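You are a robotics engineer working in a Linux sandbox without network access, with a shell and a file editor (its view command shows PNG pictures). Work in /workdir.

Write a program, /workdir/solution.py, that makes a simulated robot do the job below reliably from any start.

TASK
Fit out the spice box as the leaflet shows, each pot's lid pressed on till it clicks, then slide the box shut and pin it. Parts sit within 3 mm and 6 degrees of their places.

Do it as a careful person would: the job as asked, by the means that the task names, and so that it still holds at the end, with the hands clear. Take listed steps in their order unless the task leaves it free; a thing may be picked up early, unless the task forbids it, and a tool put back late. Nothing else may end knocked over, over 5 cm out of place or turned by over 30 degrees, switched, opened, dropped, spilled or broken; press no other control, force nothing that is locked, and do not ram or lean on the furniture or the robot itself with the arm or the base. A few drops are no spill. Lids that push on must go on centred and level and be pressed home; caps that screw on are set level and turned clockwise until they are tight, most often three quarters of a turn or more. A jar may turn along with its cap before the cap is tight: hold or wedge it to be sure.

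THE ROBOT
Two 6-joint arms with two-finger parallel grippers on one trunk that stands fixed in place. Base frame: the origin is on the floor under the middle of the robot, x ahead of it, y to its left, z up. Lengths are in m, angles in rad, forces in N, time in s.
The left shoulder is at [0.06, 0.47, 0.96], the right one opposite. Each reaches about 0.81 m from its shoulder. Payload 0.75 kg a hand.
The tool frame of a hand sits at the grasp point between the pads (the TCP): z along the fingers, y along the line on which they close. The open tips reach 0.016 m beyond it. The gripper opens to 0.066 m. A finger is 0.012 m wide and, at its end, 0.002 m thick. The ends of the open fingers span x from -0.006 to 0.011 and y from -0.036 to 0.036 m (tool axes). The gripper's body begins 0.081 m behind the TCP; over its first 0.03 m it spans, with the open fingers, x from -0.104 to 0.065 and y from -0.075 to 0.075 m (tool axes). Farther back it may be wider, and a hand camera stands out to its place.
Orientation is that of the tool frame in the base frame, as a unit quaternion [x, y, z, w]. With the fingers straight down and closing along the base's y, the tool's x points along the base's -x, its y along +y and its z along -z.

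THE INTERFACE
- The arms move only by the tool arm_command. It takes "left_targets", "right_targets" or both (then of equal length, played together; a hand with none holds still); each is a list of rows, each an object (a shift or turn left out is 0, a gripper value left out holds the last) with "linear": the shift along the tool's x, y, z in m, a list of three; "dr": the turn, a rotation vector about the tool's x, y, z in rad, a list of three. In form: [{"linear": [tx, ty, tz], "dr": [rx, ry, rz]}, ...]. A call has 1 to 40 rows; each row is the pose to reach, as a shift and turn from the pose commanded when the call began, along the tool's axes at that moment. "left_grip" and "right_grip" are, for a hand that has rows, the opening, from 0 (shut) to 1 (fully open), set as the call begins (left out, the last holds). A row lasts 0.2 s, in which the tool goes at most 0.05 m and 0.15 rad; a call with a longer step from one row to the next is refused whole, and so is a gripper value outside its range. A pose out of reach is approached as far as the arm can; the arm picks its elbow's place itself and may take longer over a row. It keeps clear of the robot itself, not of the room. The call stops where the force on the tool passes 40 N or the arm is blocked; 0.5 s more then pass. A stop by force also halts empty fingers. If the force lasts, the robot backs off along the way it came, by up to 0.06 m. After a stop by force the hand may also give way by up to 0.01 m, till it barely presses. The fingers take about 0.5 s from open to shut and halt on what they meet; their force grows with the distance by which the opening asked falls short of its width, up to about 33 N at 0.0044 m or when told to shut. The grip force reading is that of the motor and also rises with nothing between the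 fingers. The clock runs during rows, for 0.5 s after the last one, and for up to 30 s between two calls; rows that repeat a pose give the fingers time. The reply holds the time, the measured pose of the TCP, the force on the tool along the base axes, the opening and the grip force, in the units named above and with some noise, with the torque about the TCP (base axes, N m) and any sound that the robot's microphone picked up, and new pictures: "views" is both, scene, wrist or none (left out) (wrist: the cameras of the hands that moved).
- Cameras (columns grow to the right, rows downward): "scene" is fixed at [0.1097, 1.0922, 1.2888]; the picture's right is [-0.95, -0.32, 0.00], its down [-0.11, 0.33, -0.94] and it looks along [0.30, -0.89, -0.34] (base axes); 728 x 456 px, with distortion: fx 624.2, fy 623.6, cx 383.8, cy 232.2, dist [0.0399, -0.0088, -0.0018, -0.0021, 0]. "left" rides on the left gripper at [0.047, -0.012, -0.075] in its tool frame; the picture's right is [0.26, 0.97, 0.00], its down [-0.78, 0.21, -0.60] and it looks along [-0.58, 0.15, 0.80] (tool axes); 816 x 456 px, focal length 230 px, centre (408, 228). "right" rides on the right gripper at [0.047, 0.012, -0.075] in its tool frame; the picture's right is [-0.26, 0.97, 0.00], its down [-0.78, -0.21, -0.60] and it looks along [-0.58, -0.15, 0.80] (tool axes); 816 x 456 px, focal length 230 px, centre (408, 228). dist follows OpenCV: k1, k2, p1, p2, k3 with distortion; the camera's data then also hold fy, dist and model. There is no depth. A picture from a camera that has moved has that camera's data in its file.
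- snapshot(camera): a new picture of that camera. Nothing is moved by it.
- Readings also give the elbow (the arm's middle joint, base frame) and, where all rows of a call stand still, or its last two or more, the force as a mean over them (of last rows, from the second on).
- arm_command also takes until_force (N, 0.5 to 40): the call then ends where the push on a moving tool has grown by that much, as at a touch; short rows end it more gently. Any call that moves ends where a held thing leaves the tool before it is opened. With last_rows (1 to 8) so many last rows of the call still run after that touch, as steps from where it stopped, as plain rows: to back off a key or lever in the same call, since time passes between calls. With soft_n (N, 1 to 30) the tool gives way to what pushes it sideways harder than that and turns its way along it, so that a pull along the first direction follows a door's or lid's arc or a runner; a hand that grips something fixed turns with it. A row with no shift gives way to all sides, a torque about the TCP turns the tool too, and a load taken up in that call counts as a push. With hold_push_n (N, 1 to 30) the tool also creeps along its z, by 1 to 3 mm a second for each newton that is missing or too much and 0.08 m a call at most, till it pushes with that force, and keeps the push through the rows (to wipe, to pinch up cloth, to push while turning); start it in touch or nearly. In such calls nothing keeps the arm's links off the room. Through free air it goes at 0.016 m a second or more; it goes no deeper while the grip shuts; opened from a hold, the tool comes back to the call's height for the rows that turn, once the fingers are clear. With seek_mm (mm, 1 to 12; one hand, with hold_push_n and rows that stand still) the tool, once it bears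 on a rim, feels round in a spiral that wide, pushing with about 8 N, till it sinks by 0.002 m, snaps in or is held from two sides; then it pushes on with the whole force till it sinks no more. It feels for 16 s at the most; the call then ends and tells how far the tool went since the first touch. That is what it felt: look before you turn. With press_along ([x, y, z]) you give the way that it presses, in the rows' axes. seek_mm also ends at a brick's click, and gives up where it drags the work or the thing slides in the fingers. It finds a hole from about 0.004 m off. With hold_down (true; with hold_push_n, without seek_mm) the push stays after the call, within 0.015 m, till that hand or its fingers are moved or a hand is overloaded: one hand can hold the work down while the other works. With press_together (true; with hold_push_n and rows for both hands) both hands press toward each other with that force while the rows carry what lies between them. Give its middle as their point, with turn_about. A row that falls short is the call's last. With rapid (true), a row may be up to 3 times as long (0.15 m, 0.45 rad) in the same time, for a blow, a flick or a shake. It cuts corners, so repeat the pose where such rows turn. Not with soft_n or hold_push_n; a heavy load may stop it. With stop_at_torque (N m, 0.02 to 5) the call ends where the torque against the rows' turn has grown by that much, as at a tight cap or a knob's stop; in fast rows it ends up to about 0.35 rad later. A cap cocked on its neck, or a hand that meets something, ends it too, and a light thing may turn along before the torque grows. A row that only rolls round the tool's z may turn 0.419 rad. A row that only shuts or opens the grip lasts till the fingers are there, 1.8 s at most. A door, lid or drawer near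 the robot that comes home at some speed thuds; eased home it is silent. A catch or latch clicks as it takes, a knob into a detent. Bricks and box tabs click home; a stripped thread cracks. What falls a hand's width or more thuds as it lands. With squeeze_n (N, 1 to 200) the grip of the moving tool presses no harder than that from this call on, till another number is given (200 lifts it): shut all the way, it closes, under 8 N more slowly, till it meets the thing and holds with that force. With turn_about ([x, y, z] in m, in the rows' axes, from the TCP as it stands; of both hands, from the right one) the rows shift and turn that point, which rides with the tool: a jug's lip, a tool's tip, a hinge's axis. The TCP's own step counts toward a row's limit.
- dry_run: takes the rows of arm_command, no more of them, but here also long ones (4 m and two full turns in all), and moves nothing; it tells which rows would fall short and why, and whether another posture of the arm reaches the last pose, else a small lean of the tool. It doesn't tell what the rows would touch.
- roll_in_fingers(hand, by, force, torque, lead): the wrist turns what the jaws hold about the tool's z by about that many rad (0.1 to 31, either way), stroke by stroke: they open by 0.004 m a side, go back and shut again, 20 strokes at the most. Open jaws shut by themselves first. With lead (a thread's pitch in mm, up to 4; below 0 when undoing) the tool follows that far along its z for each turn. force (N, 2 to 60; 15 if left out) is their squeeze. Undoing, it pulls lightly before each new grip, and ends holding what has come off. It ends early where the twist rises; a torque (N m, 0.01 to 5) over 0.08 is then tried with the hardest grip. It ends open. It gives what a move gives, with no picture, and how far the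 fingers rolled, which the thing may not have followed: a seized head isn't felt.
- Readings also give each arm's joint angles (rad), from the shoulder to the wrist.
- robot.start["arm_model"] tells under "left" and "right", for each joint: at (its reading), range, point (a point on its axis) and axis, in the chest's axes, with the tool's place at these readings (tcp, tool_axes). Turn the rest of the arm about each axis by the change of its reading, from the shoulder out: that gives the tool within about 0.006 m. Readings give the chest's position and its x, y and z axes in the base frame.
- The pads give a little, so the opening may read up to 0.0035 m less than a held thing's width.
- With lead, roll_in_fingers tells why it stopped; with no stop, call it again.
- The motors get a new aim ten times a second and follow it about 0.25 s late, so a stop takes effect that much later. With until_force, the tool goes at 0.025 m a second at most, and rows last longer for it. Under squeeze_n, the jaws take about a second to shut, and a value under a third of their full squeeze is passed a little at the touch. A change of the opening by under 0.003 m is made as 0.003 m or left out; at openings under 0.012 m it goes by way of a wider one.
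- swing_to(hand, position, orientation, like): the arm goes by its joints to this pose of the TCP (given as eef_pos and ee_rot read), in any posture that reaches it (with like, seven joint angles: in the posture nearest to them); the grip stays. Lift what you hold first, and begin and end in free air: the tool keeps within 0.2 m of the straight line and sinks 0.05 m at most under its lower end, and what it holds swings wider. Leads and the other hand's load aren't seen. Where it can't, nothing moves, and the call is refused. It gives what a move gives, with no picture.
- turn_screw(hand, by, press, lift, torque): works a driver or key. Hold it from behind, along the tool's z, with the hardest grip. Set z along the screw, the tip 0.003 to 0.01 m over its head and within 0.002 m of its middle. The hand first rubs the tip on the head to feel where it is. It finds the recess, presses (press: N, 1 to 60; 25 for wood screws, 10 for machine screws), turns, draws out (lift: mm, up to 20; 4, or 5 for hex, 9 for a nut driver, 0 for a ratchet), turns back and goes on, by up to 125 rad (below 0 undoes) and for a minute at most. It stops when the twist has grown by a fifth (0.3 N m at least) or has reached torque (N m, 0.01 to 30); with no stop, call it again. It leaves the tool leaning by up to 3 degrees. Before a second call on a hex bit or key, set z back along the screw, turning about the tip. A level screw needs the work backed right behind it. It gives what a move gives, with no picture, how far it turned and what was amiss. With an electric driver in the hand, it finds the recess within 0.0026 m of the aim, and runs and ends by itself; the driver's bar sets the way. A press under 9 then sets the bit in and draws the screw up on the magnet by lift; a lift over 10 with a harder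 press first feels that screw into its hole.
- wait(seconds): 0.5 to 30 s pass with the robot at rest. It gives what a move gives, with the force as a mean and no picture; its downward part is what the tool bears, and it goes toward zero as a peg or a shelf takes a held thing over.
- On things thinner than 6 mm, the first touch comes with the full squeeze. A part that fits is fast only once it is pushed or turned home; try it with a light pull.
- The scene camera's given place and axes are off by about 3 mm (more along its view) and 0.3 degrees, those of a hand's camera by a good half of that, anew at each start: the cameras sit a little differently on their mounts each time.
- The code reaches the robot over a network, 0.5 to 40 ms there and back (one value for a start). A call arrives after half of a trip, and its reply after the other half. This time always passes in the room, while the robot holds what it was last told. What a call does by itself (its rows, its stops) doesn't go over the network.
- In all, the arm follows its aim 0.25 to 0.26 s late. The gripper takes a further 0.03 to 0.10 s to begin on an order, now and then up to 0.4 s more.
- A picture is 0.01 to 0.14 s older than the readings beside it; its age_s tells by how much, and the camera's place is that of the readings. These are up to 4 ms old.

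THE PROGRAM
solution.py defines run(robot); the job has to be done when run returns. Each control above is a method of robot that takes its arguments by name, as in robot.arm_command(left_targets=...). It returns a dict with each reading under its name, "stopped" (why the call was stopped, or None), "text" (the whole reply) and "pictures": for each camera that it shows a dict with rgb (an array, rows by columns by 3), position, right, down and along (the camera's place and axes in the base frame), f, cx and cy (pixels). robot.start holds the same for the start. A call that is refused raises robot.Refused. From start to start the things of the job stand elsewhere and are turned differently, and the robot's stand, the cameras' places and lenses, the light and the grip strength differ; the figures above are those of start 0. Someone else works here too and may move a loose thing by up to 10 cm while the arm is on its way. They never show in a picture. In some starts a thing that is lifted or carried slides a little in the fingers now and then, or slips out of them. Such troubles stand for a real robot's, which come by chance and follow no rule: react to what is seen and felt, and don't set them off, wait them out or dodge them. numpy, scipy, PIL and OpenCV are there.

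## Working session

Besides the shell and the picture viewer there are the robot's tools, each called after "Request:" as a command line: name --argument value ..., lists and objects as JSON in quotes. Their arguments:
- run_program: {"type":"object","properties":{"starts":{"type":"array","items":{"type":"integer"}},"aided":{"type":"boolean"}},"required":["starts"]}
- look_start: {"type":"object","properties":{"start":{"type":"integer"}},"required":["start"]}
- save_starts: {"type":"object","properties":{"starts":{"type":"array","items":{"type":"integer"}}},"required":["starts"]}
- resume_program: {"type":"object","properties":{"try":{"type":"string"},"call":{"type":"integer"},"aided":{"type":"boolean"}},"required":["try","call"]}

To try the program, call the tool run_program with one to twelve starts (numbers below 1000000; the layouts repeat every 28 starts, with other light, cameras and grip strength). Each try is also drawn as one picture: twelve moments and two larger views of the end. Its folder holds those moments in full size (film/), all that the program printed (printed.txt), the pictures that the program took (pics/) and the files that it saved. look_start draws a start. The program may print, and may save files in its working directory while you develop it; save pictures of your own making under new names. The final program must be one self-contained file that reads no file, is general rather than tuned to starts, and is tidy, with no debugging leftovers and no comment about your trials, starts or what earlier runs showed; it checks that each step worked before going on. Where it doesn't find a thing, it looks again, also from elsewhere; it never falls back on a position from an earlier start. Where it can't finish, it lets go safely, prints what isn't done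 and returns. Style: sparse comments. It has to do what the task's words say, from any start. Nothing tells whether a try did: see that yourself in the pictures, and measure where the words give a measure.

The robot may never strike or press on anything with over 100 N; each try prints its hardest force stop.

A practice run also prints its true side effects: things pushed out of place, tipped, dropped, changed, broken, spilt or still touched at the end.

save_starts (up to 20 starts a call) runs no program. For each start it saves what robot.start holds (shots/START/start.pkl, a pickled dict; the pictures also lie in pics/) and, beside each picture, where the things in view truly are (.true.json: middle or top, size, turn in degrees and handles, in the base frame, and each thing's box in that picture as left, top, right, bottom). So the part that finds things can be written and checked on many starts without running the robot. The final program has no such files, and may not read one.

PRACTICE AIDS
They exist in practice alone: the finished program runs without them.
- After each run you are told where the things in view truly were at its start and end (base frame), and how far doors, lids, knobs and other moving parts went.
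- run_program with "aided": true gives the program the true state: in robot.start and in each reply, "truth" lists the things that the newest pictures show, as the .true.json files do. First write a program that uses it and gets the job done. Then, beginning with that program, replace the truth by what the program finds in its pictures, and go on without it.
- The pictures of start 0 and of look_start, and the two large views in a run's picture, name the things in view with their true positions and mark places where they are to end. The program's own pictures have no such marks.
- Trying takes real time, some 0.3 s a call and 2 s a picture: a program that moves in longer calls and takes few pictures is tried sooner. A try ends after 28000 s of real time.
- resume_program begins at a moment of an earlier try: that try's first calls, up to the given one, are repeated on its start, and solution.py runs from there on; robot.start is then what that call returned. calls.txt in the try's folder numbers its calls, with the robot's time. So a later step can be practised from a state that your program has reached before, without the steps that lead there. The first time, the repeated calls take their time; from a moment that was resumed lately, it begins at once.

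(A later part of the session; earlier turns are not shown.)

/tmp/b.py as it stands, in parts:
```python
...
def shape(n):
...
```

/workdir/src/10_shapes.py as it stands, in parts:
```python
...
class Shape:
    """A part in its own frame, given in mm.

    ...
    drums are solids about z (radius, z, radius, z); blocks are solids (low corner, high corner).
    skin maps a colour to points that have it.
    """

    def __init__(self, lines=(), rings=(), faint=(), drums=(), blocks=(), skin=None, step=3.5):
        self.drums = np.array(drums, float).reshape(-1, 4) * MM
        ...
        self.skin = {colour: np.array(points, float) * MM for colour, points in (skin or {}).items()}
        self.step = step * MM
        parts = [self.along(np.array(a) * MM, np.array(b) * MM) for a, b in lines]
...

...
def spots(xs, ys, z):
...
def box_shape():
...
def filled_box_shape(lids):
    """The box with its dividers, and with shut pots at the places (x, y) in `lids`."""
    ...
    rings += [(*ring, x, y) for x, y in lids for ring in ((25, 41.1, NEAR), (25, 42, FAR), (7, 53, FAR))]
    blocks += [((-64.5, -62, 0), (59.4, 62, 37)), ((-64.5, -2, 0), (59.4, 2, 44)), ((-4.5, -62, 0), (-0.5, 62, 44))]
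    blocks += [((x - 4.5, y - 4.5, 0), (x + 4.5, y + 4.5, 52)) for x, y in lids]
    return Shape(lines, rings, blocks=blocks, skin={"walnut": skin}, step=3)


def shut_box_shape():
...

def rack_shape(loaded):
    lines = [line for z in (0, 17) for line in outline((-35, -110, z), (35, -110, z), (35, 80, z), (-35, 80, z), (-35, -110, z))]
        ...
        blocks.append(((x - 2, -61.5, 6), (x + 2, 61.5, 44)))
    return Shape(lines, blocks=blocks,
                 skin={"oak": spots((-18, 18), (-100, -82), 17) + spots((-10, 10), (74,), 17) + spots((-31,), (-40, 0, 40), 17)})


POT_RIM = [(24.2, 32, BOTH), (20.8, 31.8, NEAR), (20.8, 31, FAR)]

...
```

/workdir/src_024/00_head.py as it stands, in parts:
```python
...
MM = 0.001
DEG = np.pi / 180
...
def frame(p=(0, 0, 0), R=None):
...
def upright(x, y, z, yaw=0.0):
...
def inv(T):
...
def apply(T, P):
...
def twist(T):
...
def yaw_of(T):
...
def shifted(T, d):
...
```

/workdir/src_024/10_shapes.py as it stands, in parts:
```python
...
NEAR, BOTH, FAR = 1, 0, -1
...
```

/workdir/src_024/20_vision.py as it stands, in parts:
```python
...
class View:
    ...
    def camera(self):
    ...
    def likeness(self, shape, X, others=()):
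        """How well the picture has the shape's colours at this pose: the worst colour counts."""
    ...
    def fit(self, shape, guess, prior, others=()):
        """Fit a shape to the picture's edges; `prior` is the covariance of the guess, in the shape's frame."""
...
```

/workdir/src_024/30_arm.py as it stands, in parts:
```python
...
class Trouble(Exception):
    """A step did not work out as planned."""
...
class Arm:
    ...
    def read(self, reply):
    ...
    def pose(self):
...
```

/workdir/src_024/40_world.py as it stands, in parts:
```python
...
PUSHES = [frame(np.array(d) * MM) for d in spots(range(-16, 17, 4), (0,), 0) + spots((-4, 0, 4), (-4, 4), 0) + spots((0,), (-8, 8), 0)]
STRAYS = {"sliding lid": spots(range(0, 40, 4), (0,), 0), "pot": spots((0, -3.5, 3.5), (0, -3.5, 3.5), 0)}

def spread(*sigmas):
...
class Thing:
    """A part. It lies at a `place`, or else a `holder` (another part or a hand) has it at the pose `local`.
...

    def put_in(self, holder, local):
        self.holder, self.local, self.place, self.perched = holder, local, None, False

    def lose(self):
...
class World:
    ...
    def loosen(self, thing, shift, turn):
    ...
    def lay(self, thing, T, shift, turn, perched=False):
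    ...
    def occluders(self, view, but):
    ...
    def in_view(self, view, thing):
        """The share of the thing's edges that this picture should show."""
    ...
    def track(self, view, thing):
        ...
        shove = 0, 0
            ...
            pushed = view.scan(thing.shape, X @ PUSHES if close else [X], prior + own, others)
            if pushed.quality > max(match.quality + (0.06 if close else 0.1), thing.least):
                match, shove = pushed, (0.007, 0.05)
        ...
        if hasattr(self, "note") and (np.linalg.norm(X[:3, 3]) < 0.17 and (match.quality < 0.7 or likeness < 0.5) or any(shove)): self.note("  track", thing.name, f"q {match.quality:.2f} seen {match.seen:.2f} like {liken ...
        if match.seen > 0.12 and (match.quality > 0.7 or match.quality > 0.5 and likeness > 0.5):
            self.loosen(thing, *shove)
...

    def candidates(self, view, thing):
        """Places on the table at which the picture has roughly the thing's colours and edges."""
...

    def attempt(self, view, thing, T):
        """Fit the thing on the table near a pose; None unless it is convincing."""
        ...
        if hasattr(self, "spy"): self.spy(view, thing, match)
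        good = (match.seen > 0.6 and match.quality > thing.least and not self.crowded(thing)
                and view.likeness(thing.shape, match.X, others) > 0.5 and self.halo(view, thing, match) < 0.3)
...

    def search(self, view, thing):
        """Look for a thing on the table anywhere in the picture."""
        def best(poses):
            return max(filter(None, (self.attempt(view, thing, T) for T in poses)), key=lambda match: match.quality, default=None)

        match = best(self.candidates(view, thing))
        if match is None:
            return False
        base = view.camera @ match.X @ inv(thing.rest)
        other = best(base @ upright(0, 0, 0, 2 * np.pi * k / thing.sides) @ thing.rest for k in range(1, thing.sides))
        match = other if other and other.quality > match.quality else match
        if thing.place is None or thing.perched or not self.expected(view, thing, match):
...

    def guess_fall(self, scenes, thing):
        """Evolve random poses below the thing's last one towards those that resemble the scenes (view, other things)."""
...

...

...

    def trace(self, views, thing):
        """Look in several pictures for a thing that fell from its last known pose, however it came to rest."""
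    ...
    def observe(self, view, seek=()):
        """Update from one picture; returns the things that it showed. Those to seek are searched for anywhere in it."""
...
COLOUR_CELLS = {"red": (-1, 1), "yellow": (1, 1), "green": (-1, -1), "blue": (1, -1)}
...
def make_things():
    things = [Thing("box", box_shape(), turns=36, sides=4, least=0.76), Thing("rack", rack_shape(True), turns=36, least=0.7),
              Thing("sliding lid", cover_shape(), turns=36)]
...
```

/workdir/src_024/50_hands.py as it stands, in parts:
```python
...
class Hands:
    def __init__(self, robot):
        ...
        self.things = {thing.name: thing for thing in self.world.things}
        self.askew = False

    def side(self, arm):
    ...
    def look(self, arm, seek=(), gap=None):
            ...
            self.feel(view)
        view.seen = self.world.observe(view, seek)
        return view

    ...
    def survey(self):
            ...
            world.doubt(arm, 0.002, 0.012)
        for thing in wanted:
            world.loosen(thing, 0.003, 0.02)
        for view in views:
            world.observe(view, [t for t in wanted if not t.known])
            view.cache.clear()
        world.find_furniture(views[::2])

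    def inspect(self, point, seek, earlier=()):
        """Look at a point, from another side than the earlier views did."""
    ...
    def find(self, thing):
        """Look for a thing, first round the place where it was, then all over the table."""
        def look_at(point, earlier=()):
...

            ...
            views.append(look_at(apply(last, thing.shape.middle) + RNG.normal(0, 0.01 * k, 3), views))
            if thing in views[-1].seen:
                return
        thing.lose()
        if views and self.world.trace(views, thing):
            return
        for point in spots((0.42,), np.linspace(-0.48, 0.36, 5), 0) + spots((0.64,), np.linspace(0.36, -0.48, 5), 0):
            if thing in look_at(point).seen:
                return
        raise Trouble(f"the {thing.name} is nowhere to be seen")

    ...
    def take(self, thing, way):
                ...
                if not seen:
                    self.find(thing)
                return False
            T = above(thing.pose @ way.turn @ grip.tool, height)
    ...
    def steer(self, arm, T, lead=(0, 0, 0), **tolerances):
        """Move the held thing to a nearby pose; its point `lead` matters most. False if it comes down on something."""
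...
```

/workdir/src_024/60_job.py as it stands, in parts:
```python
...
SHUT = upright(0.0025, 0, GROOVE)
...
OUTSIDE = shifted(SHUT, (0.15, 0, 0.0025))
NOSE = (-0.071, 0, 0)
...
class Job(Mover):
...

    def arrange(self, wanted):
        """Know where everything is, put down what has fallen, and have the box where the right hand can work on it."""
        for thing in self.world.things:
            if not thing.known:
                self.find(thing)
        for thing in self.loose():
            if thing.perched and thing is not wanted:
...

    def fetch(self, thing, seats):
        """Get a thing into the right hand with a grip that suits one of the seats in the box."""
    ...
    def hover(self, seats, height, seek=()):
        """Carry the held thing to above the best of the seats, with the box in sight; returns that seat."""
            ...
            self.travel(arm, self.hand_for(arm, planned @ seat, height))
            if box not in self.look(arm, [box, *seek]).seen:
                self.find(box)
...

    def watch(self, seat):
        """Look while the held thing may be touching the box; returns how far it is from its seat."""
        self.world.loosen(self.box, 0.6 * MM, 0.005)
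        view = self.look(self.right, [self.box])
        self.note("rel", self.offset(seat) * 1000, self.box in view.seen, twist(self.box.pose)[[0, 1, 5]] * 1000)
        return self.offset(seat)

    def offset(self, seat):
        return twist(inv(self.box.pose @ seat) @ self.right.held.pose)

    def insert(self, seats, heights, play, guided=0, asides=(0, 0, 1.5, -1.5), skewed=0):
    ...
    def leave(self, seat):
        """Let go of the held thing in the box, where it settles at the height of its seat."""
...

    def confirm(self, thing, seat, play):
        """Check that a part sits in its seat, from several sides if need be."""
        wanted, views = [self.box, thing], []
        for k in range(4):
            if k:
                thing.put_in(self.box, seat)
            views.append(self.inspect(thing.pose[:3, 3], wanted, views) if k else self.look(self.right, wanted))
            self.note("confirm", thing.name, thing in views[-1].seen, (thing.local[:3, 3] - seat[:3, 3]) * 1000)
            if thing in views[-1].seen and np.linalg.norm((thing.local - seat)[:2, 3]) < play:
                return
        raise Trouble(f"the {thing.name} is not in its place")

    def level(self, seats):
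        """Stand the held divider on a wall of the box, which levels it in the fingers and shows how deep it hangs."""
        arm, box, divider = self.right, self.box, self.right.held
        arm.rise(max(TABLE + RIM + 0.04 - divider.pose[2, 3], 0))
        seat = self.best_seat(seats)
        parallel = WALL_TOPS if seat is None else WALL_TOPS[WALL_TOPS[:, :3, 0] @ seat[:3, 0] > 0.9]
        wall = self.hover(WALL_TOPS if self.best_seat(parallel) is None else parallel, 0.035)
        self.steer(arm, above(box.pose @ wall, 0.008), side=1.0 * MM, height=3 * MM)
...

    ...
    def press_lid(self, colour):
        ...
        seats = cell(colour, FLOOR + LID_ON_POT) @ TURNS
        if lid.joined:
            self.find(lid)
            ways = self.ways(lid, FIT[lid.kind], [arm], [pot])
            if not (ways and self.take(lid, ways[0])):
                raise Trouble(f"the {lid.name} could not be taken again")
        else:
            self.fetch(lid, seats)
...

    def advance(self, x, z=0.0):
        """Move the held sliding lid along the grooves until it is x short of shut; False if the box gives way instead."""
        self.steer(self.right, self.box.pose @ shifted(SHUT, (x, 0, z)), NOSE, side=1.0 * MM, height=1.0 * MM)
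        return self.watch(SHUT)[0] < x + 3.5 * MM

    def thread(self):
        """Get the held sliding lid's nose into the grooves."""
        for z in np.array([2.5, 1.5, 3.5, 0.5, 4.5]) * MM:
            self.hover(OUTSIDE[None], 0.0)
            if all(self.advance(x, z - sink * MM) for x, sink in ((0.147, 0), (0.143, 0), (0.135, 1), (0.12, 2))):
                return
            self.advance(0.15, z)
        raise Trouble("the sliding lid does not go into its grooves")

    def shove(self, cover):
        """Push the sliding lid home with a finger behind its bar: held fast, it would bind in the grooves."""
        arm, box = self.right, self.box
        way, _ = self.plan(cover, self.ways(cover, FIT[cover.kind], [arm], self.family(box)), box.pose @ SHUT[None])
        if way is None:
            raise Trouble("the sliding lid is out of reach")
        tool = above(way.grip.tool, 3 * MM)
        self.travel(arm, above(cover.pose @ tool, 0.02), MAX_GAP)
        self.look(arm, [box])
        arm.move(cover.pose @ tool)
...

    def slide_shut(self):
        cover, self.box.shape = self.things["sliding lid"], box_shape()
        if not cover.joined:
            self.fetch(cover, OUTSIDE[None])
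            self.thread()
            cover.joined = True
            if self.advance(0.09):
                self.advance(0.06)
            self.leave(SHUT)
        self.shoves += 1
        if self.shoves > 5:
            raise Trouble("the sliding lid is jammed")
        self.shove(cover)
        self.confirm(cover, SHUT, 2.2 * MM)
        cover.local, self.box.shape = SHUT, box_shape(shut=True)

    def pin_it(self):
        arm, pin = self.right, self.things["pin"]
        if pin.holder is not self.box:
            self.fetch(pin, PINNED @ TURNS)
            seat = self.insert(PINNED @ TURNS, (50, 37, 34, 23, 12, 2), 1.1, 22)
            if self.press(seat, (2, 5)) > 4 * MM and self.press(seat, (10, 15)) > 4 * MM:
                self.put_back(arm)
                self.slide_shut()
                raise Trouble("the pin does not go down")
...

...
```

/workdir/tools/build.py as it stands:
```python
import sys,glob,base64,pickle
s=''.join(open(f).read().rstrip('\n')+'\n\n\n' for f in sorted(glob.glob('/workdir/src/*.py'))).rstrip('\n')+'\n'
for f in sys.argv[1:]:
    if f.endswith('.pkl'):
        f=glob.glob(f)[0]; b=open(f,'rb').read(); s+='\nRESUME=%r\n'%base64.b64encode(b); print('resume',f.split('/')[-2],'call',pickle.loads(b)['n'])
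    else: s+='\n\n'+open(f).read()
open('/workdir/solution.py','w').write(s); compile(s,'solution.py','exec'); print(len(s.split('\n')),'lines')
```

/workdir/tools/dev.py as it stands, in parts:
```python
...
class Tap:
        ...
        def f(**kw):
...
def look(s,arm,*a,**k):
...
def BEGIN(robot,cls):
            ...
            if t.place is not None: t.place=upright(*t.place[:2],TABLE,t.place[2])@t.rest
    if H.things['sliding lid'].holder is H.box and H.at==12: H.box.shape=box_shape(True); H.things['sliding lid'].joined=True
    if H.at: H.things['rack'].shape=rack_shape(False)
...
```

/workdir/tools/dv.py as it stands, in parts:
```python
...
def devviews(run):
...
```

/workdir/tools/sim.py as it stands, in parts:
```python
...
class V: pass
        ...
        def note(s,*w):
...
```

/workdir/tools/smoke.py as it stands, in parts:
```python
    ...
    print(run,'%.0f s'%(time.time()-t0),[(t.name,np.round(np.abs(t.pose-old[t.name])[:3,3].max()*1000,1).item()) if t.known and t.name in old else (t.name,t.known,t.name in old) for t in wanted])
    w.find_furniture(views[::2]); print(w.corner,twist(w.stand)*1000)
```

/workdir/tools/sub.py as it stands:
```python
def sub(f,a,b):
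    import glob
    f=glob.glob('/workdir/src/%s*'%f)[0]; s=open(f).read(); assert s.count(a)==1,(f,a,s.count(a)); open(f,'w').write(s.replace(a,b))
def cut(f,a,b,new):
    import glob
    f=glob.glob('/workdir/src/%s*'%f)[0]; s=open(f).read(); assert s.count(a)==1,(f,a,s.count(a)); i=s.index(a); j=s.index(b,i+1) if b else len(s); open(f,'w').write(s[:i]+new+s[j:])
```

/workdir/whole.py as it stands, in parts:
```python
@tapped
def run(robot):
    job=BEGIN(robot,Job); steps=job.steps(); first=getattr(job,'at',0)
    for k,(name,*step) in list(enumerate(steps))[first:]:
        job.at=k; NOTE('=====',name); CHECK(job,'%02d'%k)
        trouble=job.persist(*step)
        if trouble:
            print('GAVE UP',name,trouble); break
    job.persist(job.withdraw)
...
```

```bash
cd /workdir; export OMP_NUM_THREADS=1 OPENBLAS_NUM_THREADS=1; cat > /tmp/e1.py <<'EOF'
exec(open('/workdir/tools/sub.py').read())
sub('10','''    skin maps a colour to points that have it.
''','''    skin maps a colour to points that have it; a fit of the quality `clear` convinces without the colours.
''')
sub('10','skin=None, step=3.5):','skin=None, step=3.5, clear=0.7):')
sub('10','self.step = step * MM','self.step, self.clear = step * MM, clear')
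sub('10','''    blocks += [((-64.5, -62, 0), (59.4, 62, 37)), ((-64.5, -2, 0), (59.4, 2, 44)), ((-4.5, -62, 0), (-0.5, 62, 44))]
    blocks += [((x - 4.5, y - 4.5, 0), (x + 4.5, y + 4.5, 52)) for x, y in lids]
    return Shape(lines, rings, blocks=blocks, skin={"walnut": skin}, step=3)''','''    return Shape(lines, rings, blocks=blocks + [((-64.5, -62, 0), (59.4, 62, 37))], skin={"walnut": skin}, step=3, clear=0.5)''')
sub('10','''    return Shape(lines, blocks=blocks,
                 skin={"oak"''','''    holes = [(3.6, 17, BOTH, x, y) for x, y in ((0, -90), (-25, -100), (25, -100), (0, 72))]
    return Shape(lines, holes, blocks=blocks,
                 skin={"oak"''')
sub('40','max(match.quality + (0.06 if close else 0.1), thing.least)','max(match.quality + (0.06 if close else 0.1), min(thing.least, thing.shape.clear + 0.06))')
sub('40','(match.quality > 0.7 or match.quality > 0.5 and likeness > 0.5)','(match.quality > thing.shape.clear or match.quality > 0.5 and likeness > 0.5)')
sub('40','''        base = view.camera @ match.X @ inv(thing.rest)
        other = best(base @ upright(0, 0, 0, 2 * np.pi * k / thing.sides) @ thing.rest for k in range(1, thing.sides))
''','''        pivot = frame(-apply(thing.rest, thing.shape.middle)) @ thing.rest
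        other = best(view.camera @ match.X @ inv(pivot) @ upright(0, 0, 0, 2 * np.pi * k / thing.sides) @ pivot for k in range(1, thing.sides))
''')
sub('40','Thing("rack", rack_shape(True), turns=36, least=0.7)','Thing("rack", rack_shape(True), turns=36, sides=2, least=0.7)')
sub('40','"sliding lid": spots(range(0, 40, 4), (0,), 0)','"sliding lid": spots(range(0, 100, 4), (0,), 0)')
sub('50','''        self.askew = False
''','''        self.askew, self.seen = False, []
''')
sub('50','view.seen = self.world.observe(view, seek)','view.seen = self.seen = self.world.observe(view, seek)')
sub('50','''        """Look for a thing, first round the place where it was, then all over the table."""''','''        """Look for a thing, first round the place where it was, then all over the table; returns the last view."""''')
sub('50','''            if thing in views[-1].seen:
                return
        thing.lose()
        if views and self.world.trace(views, thing):
            return
''','''            if thing in self.seen:
                return views[-1]
        thing.lose()
        if views and self.world.trace(views, thing):
            return views[-1]
''')
sub('50','''            if thing in look_at(point).seen:
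                return
''','''            view = look_at(point)
            if thing in view.seen:
                return view
''')
sub('60','''            self.find(thing)
        rack.shape''','''            world.search(self.find(thing), thing)
        rack.shape''')
cut('60','    def confirm','    def level','''    def confirm(self, thing, seat, play):
        """Check that a part sits in its seat, from several sides if need be; a part that is not in the box at all is lost."""
        wanted, views, found = [self.box, thing], [], None
        for k in range(4):
            if k:
                thing.put_in(self.box, seat)
            views.append(self.inspect(thing.pose[:3, 3], wanted, views) if k else self.look(self.right, wanted))
            self.note("confirm", thing.name, thing in views[-1].seen, (thing.local[:3, 3] - seat[:3, 3]) * 1000)
            if thing in self.seen:
                found = thing.local
                if np.linalg.norm((found - seat)[:2, 3]) < play:
                    return
        if found is None:
            thing.lose()
        else:
            thing.local = found
        raise Trouble(f"the {thing.name} is not in its place")

''')
cut('60','    def advance','    def shove','''    def advance(self, x, z=0.0):
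        """Move the held sliding lid along the grooves until it is x mm short of shut; False if the box goes along instead."""
        goal = shifted(SHUT, (x * MM, 0, z * MM))
        for _ in range(3):
            self.steer(self.right, self.box.pose @ goal, NOSE, side=1.0 * MM, height=1.0 * MM)
            off = self.watch(goal @ frame(NOSE), NOSE) / MM
            if x < 145 or abs(off[1]) < 1.2 and abs(off[2]) + 0.065 * abs(off[3]) < 1.5:
                break
        return self.box in self.seen and abs(off[0]) < 3.5

    def thread(self):
        """Get the held sliding lid's nose into the grooves."""
        self.box.shape = filled_box_shape([self.things[f"{colour} pot lid"].local[:2, 3] / MM for colour in COLOUR_CELLS])
        for z in (2.5, 1.5, 3.5, 0.5, 4.5):
            self.hover(OUTSIDE[None], 0.0)
            if all(self.advance(x, z - sink) for x, sink in ((147, 0), (143, 0), (135, 1), (120, 2))):
                return
            for _ in range(4):
                if self.advance(150, z) or self.box not in self.seen:
                    break
        raise Trouble("the sliding lid does not go into its grooves")

''')
cut('60','    def slide_shut','    def pin_it','''    def slide_shut(self):
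        cover, box = self.things["sliding lid"], self.box
        box.shape = box_shape()
        if cover.holder is None and not cover.known:
            self.find(cover)
        off = twist(inv(box.pose @ SHUT) @ cover.pose)
        cover.joined = off[0] < 0.13 and np.abs(off[1:] / (0.005, 0.01, 0.1, 0.15, 0.1)).max() < 1
        if cover.joined:
            cover.put_in(box, inv(box.pose) @ cover.pose)
        else:
            self.fetch(cover, OUTSIDE[None])
            self.thread()
            cover.joined = True
            all(self.advance(x) for x in (105, 90, 75, 60))
            self.leave(SHUT)
            box.shape = box_shape()
        self.shoves += 1
        if self.shoves > 5:
            raise Trouble("the sliding lid is jammed")
        self.shove(cover)
        self.confirm(cover, SHUT, 2.2 * MM)
        cover.local, box.shape = SHUT, shut_box_shape()

''')
sub('60','''    def watch(self, seat):
        """Look while the held thing may be touching the box; returns how far it is from its seat."""''','''    def watch(self, seat, lead=(0, 0, 0)):
        """Look while the held thing may be touching the box; returns how far its point `lead` is from its place in the seat."""''')
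sub('60','''        self.note("rel", self.offset(seat) * 1000, self.box in view.seen, twist(self.box.pose)[[0, 1, 5]] * 1000)
        return self.offset(seat)

    def offset(self, seat):
        return twist(inv(self.box.pose @ seat) @ self.right.held.pose)
''','''        self.note("rel", self.offset(seat, lead) * 1000, self.box in self.seen, twist(self.box.pose)[[0, 1, 5]] * 1000)
        return self.offset(seat, lead)

    def offset(self, seat, lead=(0, 0, 0)):
        return twist(inv(self.box.pose @ seat @ frame(lead)) @ self.right.held.pose @ frame(lead))
''')
sub('60','view = self.look(self.right, [self.box])','self.look(self.right, [self.box])')
sub('60','self.watch(goal @ frame(NOSE), NOSE)','self.watch(goal, NOSE)')
sub('60','''            if box not in self.look(arm, [box, *seek]).seen:''','''            if box not in self.look(arm, [box, *seek]).seen:''')
EOF
python3 /tmp/e1.py; sed -i 's/box_shape(True)/shut_box_shape()/' tools/dev.py; grep -n "box_shape" tools/*.py src/*.py; cat tools/sim.py
```

```text
tools/dev.py:55:    if H.things['sliding lid'].holder is H.box and H.at==12: H.box.shape=shut_box_shape(); H.things['sliding lid'].joined=True
src/10_shapes.py:104:def box_shape():
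src/10_shapes.py:109:def filled_box_shape(lids):
src/10_shapes.py:118:def shut_box_shape():
src/40_world.py:412:    things = [Thing("box", box_shape(), turns=36, sides=4, least=0.76), Thing("rack", rack_shape(True), turns=36, sides=2, least=0.7),
src/60_job.py:288:        self.box.shape = filled_box_shape([self.things[f"{colour} pot lid"].local[:2, 3] / MM for colour in COLOUR_CELLS])
src/60_job.py:319:        box.shape = box_shape()
src/60_job.py:332:            box.shape = box_shape()
src/60_job.py:338:        cover.local, box.shape = SHUT, shut_box_shape()
"""kinematic dry run of the planner: python3 tools/sim.py [-v] [-m] layouts"""
exec(open('/workdir/tools/lib.py').read())
from multiprocessing import Pool
import traceback
cv2.setNumThreads(1)
STANDS={14:(.729,-.18,0),19:(.768,.057,1),20:(.759,-.15,3),3:(.774,-.108,-2),1:(.807,-.18,1),2:(.778,-.13,-6),5:(.756,-.23,5),6:(.818,-.142,1),7:(.774,-.083,1),10:(.765,-.161,-3),11:(.824,-.12,0),12:(.827,-.075,1),22:(.768,-.067,4),24:(.755,-.086,-5)}
VERB='-v' in sys.argv; MOVE='-m' in sys.argv
class V: pass
def one(seed):
    i=seed%28; st,th=load(i); rng=np.random.default_rng(seed); log=[]; pics=[]; cnt=dict(calls=0,looks=0,takes=0,moved=0)
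    tr=truth_of([t for t in th.values()]); 
    class R: start=st; Refused=KeyError
    def send(s,aims,gap=None,**o):
        q=aims[-1].copy()
        for _ in range(5): q=aims[-1]+s.sag(q)
        s.q=q; s.sent=aims[-1]; cnt['calls']+=1
        if gap is not None: s.gap=gap or J.width-.0012
    def follow(s,path,gap=None): send(s,[path[-1]-s.sag(path[-1])],gap)
    def push(s,T,f,rows=4): s.heard+=1; follow(s,[s.ik(T)])
    Arm.send=send; Arm.follow=follow; Arm.trim=lambda *a,**k:None; Arm.push=push
    class S(Job):
        def note(s,*w):
            if w[0] in('relocate','TROUBLE','fetch','MOVED'): log.append(' '.join(str(x) for x in w))
        def look(s,arm,seek=(),gap=None):
            v=V(); v.camera=arm.pose@arm.mount; cnt['looks']+=1
            if MOVE and len(seek)==1 and seek[0].place is not None and seek[0].kind in CARRY and rng.random()<.04 and not arm.held:
                t=seek[0]
                for _ in range(50):
                    a=rng.uniform(0,7); p=moved(t.place,np.r_[rng.uniform(.04,.1)*heading(a),0,0,rng.uniform(-.5,.5)*bool(t.turns)]); P=footprint(t.points(p))
                    if s.world.on_table(P)>.01 and all(distance_from(o.points(),P)>.015 for o in s.world.things if o.place is not None and o is not t) and s.world.clearance(P+TABLE*UP,s.world.things)>.01:
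                        t.place=p; s.note('MOVED',t.name,p[:2,3]*1000); cnt['moved']+=1; break
            v.seen=[t for t in s.world.things if t.known]; return v
        def travel(s,arm,goal,gap=None):
            try: return super().travel(arm,goal,gap)
            except Trouble:
                log.append('  NOWAY %s from %s z %.3f to %s z %.3f up %s held %s'%(arm.name,arm.q,arm.pose[2,3],arm.ik(goal),goal[2,3],arm.ik(above(goal,.1)),arm.held and arm.held.name)); raise
        def take(s,t,way):
            s.width=way.grip.width; cnt['takes']+=1; snap(t,way); return super().take(t,way)
        def survey(s):
            w=s.world; xs=sorted(tuple(t['centre'][:2]) for n,t in th.items() if 'divider' in n); c=np.mean(xs,0)
            for t in w.things:
                if t.name in tr and t.name!='rack':
                    k=tr[t.name]; w.lay(t,upright(*k['centre'][:2],0,(k['yaw']+(-90 if t.name=='pin' else 0))*DEG)@t.rest,.001,.01)
            w.lay(s.things['rack'],upright(*c,0),.001,.01); w.corner=c-(.255,.28)
            x,y,a=STANDS.get(i,(c[0]+.215,c[1]+.2,0)); w.stand=upright(x,y,TABLE,a*DEG)@frame((-.0965,0,0))
    def snap(t=None,way=None):
        I=np.full((250,420,3),255,'u1'); f=lambda P:np.int32(np.c_[(0.45-P[:,1])*380,(0.9-P[:,0])*380]); w=J.world
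        for o in w.things:
            if o.known: cv2.polylines(I,[cv2.convexHull(f(o.points()))],True,{'red':(255,0,0),'green':(0,160,0),'blue':(0,0,255),'yellow':(200,200,0)}.get(o.name.split()[0],(0,0,0)),1+(o.kind=='pot'))
            if o.known and o.name in('box','sliding lid'): cv2.polylines(I,[f(apply(o.pose,[(0,0,0),(.07,0,0)]))],False,(255,0,255))
        cv2.polylines(I,[f(apply(w.stand,[(0,-.21,0),(0,.21,0)])),f(np.array([(.9,w.corner[1]),w.corner,(w.corner[0],.45)]))],False,(120,120,120))
        if way:
            Q=apply(t.pose@way.turn@way.grip.tool,hand_points(way.grip.opening)); cv2.polylines(I,[cv2.convexHull(f(Q[Q[:,2]<TABLE+.075]))],True,(255,140,0)); cv2.putText(I,'%s %s'%(t.name,way.arm.name),(5,15),0,.45,(0,0,0))
        pics.append(I)
    J=S(R); t0=time.time(); res='ok'
    try:
        for name,*step in J.steps():
            log.append('== '+name); tr_=J.persist(*step)
            if tr_: res='FAIL %s: %s'%(name,tr_); break
        J.withdraw()
    except Exception: res='EXC '+traceback.format_exc()
    snap()
    if VERB: save('a',grid(pics[:20],4)); print('\n'.join(log))
    open('/workdir/v/sim%d.txt'%seed,'w').write('\n'.join(log))
    return '%d %s %.0fs %s box moves %d troubles %d box %s'%(seed,res,time.time()-t0,cnt,sum(l.startswith('relocate box') and 'None' not in l for l in log),sum('TROUBLE' in l for l in log),np.round(J.box.pose[:2,3]*1000).tolist()+[round(yaw_of(J.box.pose)/DEG)])
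if __name__=='__main__':
    a=[int(x) for x in sys.argv[1:] if x[0]!='-'] or range(28)
    for o in (map(one,a) if len(a)==1 else Pool(2).imap(one,a)): print(o,flush=True)
```

```bash
cd /workdir; export OMP_NUM_THREADS=1 OPENBLAS_NUM_THREADS=1; cat > /tmp/e1.py <<'EOF'
exec(open('/workdir/tools/sub.py').read())
sub('60','''NOSE, side=1.0 * MM, height=1.0 * MM)''','''NOSE, side=1.0 * MM, height=1.0 * MM, turn=0.5 * DEG)''')
sub('60','if x < 145 or abs','if x < 140 or abs')
sub('60','''        if cover.holder is None and not cover.known:
            self.find(cover)
''','''        self.find_lost()
''')
sub('60','''            all(self.advance(x) for x in (105, 90, 75, 60))
''','''            for x in (105, 90, 75, 60):
                if not self.advance(x):
                    break
''')
sub('60','''    def arrange(self, wanted):
        """Know where everything is, put down what has fallen, and have the box where the right hand can work on it."""
        for thing in self.world.things:
            if not thing.known:
                self.find(thing)
''','''    def find_lost(self):
        for thing in self.world.things:
            if not thing.known:
                self.find(thing)

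    def arrange(self, wanted):
        """Know where everything is, put down what has fallen, and have the box where the right hand can work on it."""
        self.find_lost()
''')
sub('60','''        if lid.joined:
            self.find(lid)
            ways =''','''        if lid.joined:
            lid.put_in(box, seats[0])
            self.find(lid)
            lid.joined = np.linalg.norm((box.pose @ seats[0] - lid.pose)[:3, 3]) < 0.012
        if lid.joined:
            ways =''')
EOF
python3 /tmp/e1.py; python3 tools/smoke.py 024_start141 022_start133 & python3 tools/sim.py -m 0; wait
```

```text
0 EXC Traceback (most recent call last):
  File "/workdir/tools/sim.py", line 58, in one
    log.append('== '+name); tr_=J.persist(*step)
                                ~~~~~~~~~^^^^^^^
  File "/workdir/src/60_job.py", line 378, in persist
    return step(*arguments)
  File "/workdir/src/60_job.py", line 35, in get_ready
    world.search(self.find(thing), thing)
                 ~~~~~~~~~^^^^^^^
  File "/workdir/src/50_hands.py", line 165, in find
    if views and self.world.trace(views, thing):
                 ~~~~~~~~~~~~~~~~^^^^^^^^^^^^^^
  File "/workdir/src/40_world.py", line 262, in trace
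    T, shown = self.guess_fall(scenes, thing), []
               ~~~~~~~~~~~~~~~^^^^^^^^^^^^^^^
  File "/workdir/src/40_world.py", line 245, in guess_fall
    poses = poses[np.argsort(-rate(poses))[:150]]
                              ~~~~^^^^^^^
  File "/workdir/src/40_world.py", line 238, in rate
    score = np.mean([view.resemblance(shape, inv(view.camera) @ poses, others) for view, others in scenes], 0)
                     ^^^^^^^^^^^^^^^^
AttributeError: 'V' object has no attribute 'resemblance'
 0s {'calls': 5, 'looks': 4, 'takes': 0, 'moved': 0} box moves 0 troubles 0 box [467.0, -235.0, 3]
024_start141 12 s [('box', 0.0), ('rack', 0.0), ('sliding lid', 0.0), ('red pot', 0.0), ('yellow pot', 0.0), ('green pot', 0.0), ('blue pot', 0.0), ('red pot lid', 0.0), ('yellow pot lid', 0.0), ('green pot lid', 0.0), ('blue pot lid', 0.0), ('pin', 0.0)]
[ 0.35 -0.62] [ 716.   -185.    740.      0.      0.     26.18]
022_start133 11 s [('box', 0.1), ('rack', 0.0), ('sliding lid', 0.1), ('red pot', 0.2), ('yellow pot', 0.1), ('green pot', 0.0), ('blue pot', 0.2), ('red pot lid', 0.2), ('yellow pot lid', 0.2), ('green pot lid', 0.2), ('blue pot lid', 0.2), ('pin', 0.0)]
[ 0.31 -0.62] [ 684.   -130.    740.      0.      0.     26.18]
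```

```bash
cd /workdir; export OMP_NUM_THREADS=1 OPENBLAS_NUM_THREADS=1; sed -i 's/v.seen=\[t for t in s.world.things if t.known\]; return v/v.seen=s.seen=[t for t in s.world.things if t.known]; return v/; s/^class V: pass/class V: pass\nWorld.search=lambda *a:True/' tools/sim.py; python3 tools/sim.py -m 0; cat > /tmp/t5.py <<'EOF'
exec(open('/workdir/tools/dv.py').read())
for run in sys.argv[1:]:
    st,L,V,th=devviews(run); rack=th['rack']; print(run)
    for k,v in enumerate(V[:27]):
        if 'rack' in v.d['X'] and 'rack' in v.d['seen']:
            X=v.d['X']['rack']; oth=[(th[n].shape,Y) for n,Y in v.d['X'].items() if n!='rack' and 'div' not in n]
            pv=frame(-rack.shape.middle); o=[]
            for Y in (X,X@inv(pv)@upright(0,0,0,np.pi)@pv):
                m=v.fit(rack.shape,Y,spread(.003,.003,.002,.01,.01,.02),oth); o.append('q %.2f seen %.2f like %.2f'%(m.quality,m.seen,v.likeness(rack.shape,m.X,oth)))
            print('  ',k,'yaw %.0f'%(yaw_of(v.camera@X)/DEG),'d %.2f'%np.linalg.norm(X[:3,3]),*o)
EOF
python3 /tmp/t5.py 024_start141 024_start140 024_start133
```

```text
0 ok 9s {'calls': 307, 'looks': 167, 'takes': 24, 'moved': 2} box moves 1 troubles 0 box [434.0, -294.0, 90]
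024_start141
   3 yaw 179 d 0.48 q 0.78 seen 0.62 like 0.76 q 0.87 seen 0.59 like 1.00
   4 yaw 179 d 0.40 q 0.70 seen 1.00 like 0.82 q 0.88 seen 1.00 like 1.00
   5 yaw 179 d 0.40 q 0.70 seen 1.00 like 0.72 q 0.88 seen 1.00 like 1.00
   6 yaw 179 d 0.31 q 0.72 seen 0.86 like 0.93 q 0.91 seen 0.89 like 0.99
   7 yaw 179 d 0.31 q 0.73 seen 0.85 like 0.77 q 0.92 seen 0.88 like 1.00
   8 yaw 179 d 0.38 q 0.76 seen 0.57 like 0.77 q 0.91 seen 0.53 like 1.00
   9 yaw 179 d 0.38 q 0.74 seen 0.75 like 1.00 q 0.88 seen 0.76 like 1.00
   10 yaw 179 d 0.45 q 0.69 seen 1.00 like 0.70 q 0.85 seen 1.00 like 1.00
   11 yaw 179 d 0.45 q 0.77 seen 0.19 like 0.00 q 0.85 seen 0.17 like 0.00
   24 yaw 180 d 0.26 q 0.74 seen 0.73 like 0.97 q 0.91 seen 0.73 like 0.90
   25 yaw 180 d 0.33 q 0.75 seen 0.64 like 0.80 q 0.93 seen 0.62 like 0.99
024_start140
   4 yaw -1 d 0.38 q 0.75 seen 0.99 like 1.00 q 0.58 seen 0.99 like 0.91
   5 yaw -1 d 0.38 q 0.74 seen 0.99 like 1.00 q 0.57 seen 0.99 like 0.81
   6 yaw -1 d 0.31 q 0.76 seen 0.88 like 0.95 q 0.58 seen 0.84 like 0.92
   7 yaw -0 d 0.31 q 0.77 seen 0.87 like 0.96 q 0.59 seen 0.84 like 0.93
   8 yaw -0 d 0.38 q 0.71 seen 0.45 like 0.88 q 0.60 seen 0.46 like 0.86
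   9 yaw -0 d 0.38 q 0.69 seen 0.74 like 0.79 q 0.56 seen 0.72 like 0.98
   10 yaw -0 d 0.44 q 0.63 seen 0.94 like 0.81 q 0.45 seen 0.90 like 0.87
   24 yaw 0 d 0.27 q 0.75 seen 1.00 like 0.99 q 0.58 seen 1.00 like 0.91
   25 yaw 0 d 0.37 q 0.68 seen 0.73 like 0.96 q 0.47 seen 0.71 like 0.63
024_start133
   2 yaw 1 d 0.45 q 0.84 seen 0.63 like 1.00 q 0.70 seen 0.64 like 0.93
   3 yaw 0 d 0.44 q 0.81 seen 0.90 like 1.00 q 0.64 seen 0.93 like 0.93
   4 yaw 0 d 0.38 q 0.85 seen 1.00 like 1.00 q 0.66 seen 1.00 like 0.80
   5 yaw 0 d 0.38 q 0.85 seen 1.00 like 1.00 q 0.66 seen 1.00 like 0.87
   6 yaw 0 d 0.30 q 0.79 seen 0.42 like 1.00 q 0.57 seen 0.42 like 1.00
   7 yaw 0 d 0.30 q 0.79 seen 0.42 like 1.00 q 0.57 seen 0.42 like 0.99
   8 yaw 0 d 0.36 q 0.80 seen 0.82 like 0.97 q 0.67 seen 0.86 like 0.93
   9 yaw 0 d 0.36 q 0.79 seen 0.88 like 0.99 q 0.68 seen 0.87 like 0.93
   10 yaw 0 d 0.42 q 0.79 seen 1.00 like 0.82 q 0.61 seen 1.00 like 0.88
   24 yaw -0 d 0.27 q 0.82 seen 0.76 like 0.92 q 0.65 seen 0.74 like 0.95
   25 yaw -0 d 0.26 q 0.84 seen 0.62 like 1.00 q 0.70 seen 0.65 like 0.81
   26 yaw -0 d 0.34 q 0.75 seen 0.26 like 1.00 q 0.60 seen 0.27 like 0.85
```

```bash
cd /workdir; export OMP_NUM_THREADS=1 OPENBLAS_NUM_THREADS=1; cat > /tmp/e1.py <<'EOF'
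exec(open('/workdir/tools/sub.py').read())
sub('40','''    def put_in(self, holder, local):''','''    def lookalikes(self, T):
        """The poses on the table in which the thing looks much as it does at T."""
        pivot = frame(-apply(self.rest, self.shape.middle)) @ self.rest
        return [T @ inv(pivot) @ upright(0, 0, 0, 2 * np.pi * k / self.sides) @ pivot for k in range(1, self.sides)]

    def put_in(self, holder, local):''')
cut('40','    def search','        match = other if other','''    def search(self, view, thing):
        """Look for a thing on the table anywhere in the picture."""
        def best(poses, seen):
            return max(filter(None, (self.attempt(view, thing, T, seen) for T in poses)), key=lambda match: match.quality, default=None)

        match = best(self.candidates(view, thing), 0.6)
        if match is None:
            return False
        other = best(thing.lookalikes(view.camera @ match.X), 0.4)
''')
sub('40','def attempt(self, view, thing, T):','def attempt(self, view, thing, T, seen):')
sub('40','good = (match.seen > 0.6 and','good = (match.seen > seen and')
sub('40','''    def guess_fall(self''','''    def orient(self, views, thing):
        """Turn a thing to whichever of its lookalike poses fits all the pictures best."""
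        poses, prior = [thing.pose, *thing.lookalikes(thing.pose)], spread(3 * MM, 3 * MM, 2 * MM, 0.01, 0.01, 0.02)
        views = [view for view in views if self.in_view(view, thing) > 0.5]
        scores = [sum(view.fit(thing.shape, inv(view.camera) @ T, prior, self.occluders(view, thing)).quality for view in views) for T in poses]
        if hasattr(self, "note"): self.note("orient", thing.name, len(views), np.array(scores) * 100 / max(len(views), 1))
        if np.argmax(scores):
            self.lay(thing, poses[np.argmax(scores)], 0.003, 0.02)

    def guess_fall(self''')
sub('50','''        for thing in wanted:
            world.loosen(thing, 0.003, 0.02)
''','''        for thing in wanted:
            world.loosen(thing, 0.003, 0.02)
            if thing.known and thing.name in ("box", "rack"):
                world.orient(views, thing)
''')
sub('50','''then all over the table; returns the last view."""''','''then all over the table."""''')
sub('50','''                return views[-1]
        thing.lose()
        if views and self.world.trace(views, thing):
            return views[-1]
''','''                return
        thing.lose()
        if views and self.world.trace(views, thing):
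            return
''')
sub('50','''            view = look_at(point)
            if thing in view.seen:
                return view
''','''            if thing in look_at(point).seen:
                return
''')
sub('60','world.search(self.find(thing), thing)','self.find(thing)')
EOF
python3 /tmp/e1.py; sed -i 's/^    w.find_furniture/    w.note=print; [w.orient(views,t) for t in w.things[:2]]; w.find_furniture/' tools/smoke.py; python3 tools/smoke.py 024_start141 024_start140 & python3 tools/sim.py -m 1; wait
```

```text
1 ok 7s {'calls': 278, 'looks': 153, 'takes': 20, 'moved': 1} box moves 1 troubles 0 box [506.0, -168.0, -120]
024_start141 11 s [('box', 0.1), ('rack', 29.9), ('sliding lid', 0.2), ('red pot', 0.1), ('yellow pot', 0.1), ('green pot', 0.1), ('blue pot', 0.1), ('red pot lid', 0.1), ('yellow pot lid', 0.1), ('green pot lid', 0.1), ('blue pot lid', 0.1), ('pin', 0.3)]
orient box 7 [91.32 76.03 68.8  66.49]
orient rack 8 [88.68 72.66]
[ 0.35 -0.62] [ 716.   -185.    740.      0.      0.     26.18]
024_start140 9 s [('box', 0.4), ('rack', 0.1), ('sliding lid', 0.4), ('red pot', 0.4), ('yellow pot', 0.4), ('green pot', 0.5), ('blue pot', 0.5), ('red pot lid', 0.4), ('yellow pot lid', 0.5), ('green pot lid', 0.4), ('blue pot lid', 0.4), ('pin', 0.6)]
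orient box 7 [83.53 64.17 66.21 63.14]
orient rack 6 [72.19 55.41]
[ 0.35 -0.62] [724.   -90.   740.     0.     0.   -52.36]
```

```bash
cd /workdir; export OMP_NUM_THREADS=1 OPENBLAS_NUM_THREADS=1; cat > /tmp/t5.py <<'EOF'
exec(open('/workdir/tools/dv.py').read())
src=open('/workdir/src/10_shapes.py').read(); i=src.index('def rack_shape'); f=src[i:src.index('POT_RIM =')]
exec(f.replace('rack_shape','rack2').replace('Shape(lines, holes,','Shape(lines, faint=holes,'))
for run in sys.argv[1:]:
    st,L,V,th=devviews(run); rack=th['rack']; R=[]
    for k,v in enumerate(V[:26]):
        if 'rack' in v.d['X'] and 'rack' in v.d['seen']:
            X=v.d['X']['rack']; oth=[(th[n].shape,Y) for n,Y in v.d['X'].items() if n!='rack' and 'div' not in n]
            o=[]
            for sh in (rack.shape,rack2(True)):
              for Y in (X,*rack.lookalikes(X)):
                m=v.fit(sh,Y,spread(.003,.003,.002,.01,.01,.02),oth); o.append(m.quality)
            if m.seen>.6: R.append(o)
    print(run,len(R),np.mean(R,0),np.max(R,0))
EOF
python3 /tmp/t5.py 024_start141 024_start140 024_start133 024_start135 024_start137 024_start139 & python3 /tmp/t5.py 022_start130 022_start131 022_start132 022_start134 022_start136 022_start138; wait
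```

```text
022_start130 9 [0.9  0.71 0.92 0.79] [0.92 0.75 0.95 0.84]
022_start131 11 [0.87 0.69 0.89 0.77] [0.9  0.71 0.92 0.8 ]
022_start132 8 [0.85 0.68 0.87 0.75] [0.88 0.71 0.9  0.8 ]
022_start134 7 [0.83 0.66 0.85 0.73] [0.87 0.69 0.89 0.75]
022_start136 12 [0.84 0.66 0.85 0.72] [0.86 0.7  0.88 0.76]
022_start138 8 [0.89 0.7  0.91 0.76] [0.92 0.74 0.93 0.8 ]
```

```bash
cd /workdir; export OMP_NUM_THREADS=1 OPENBLAS_NUM_THREADS=1; python3 /tmp/t5.py 024_start141 024_start140 024_start133 2>&1 | tail; cat > /tmp/e1.py <<'EOF'
exec(open('/workdir/tools/sub.py').read())
sub('40','turns=36, sides=2, least=0.7)','turns=36, sides=2, least=0.66)')
EOF
python3 /tmp/e1.py; python3 tools/build.py tools/dev.py whole.py
```

```text
024_start141 8 [0.72 0.89 0.79 0.91] [0.75 0.93 0.82 0.94]
024_start140 8 [0.72 0.55 0.72 0.6 ] [0.77 0.59 0.77 0.66]
024_start133 9 [0.82 0.66 0.84 0.73] [0.85 0.7  0.87 0.77]
2084 lines
```

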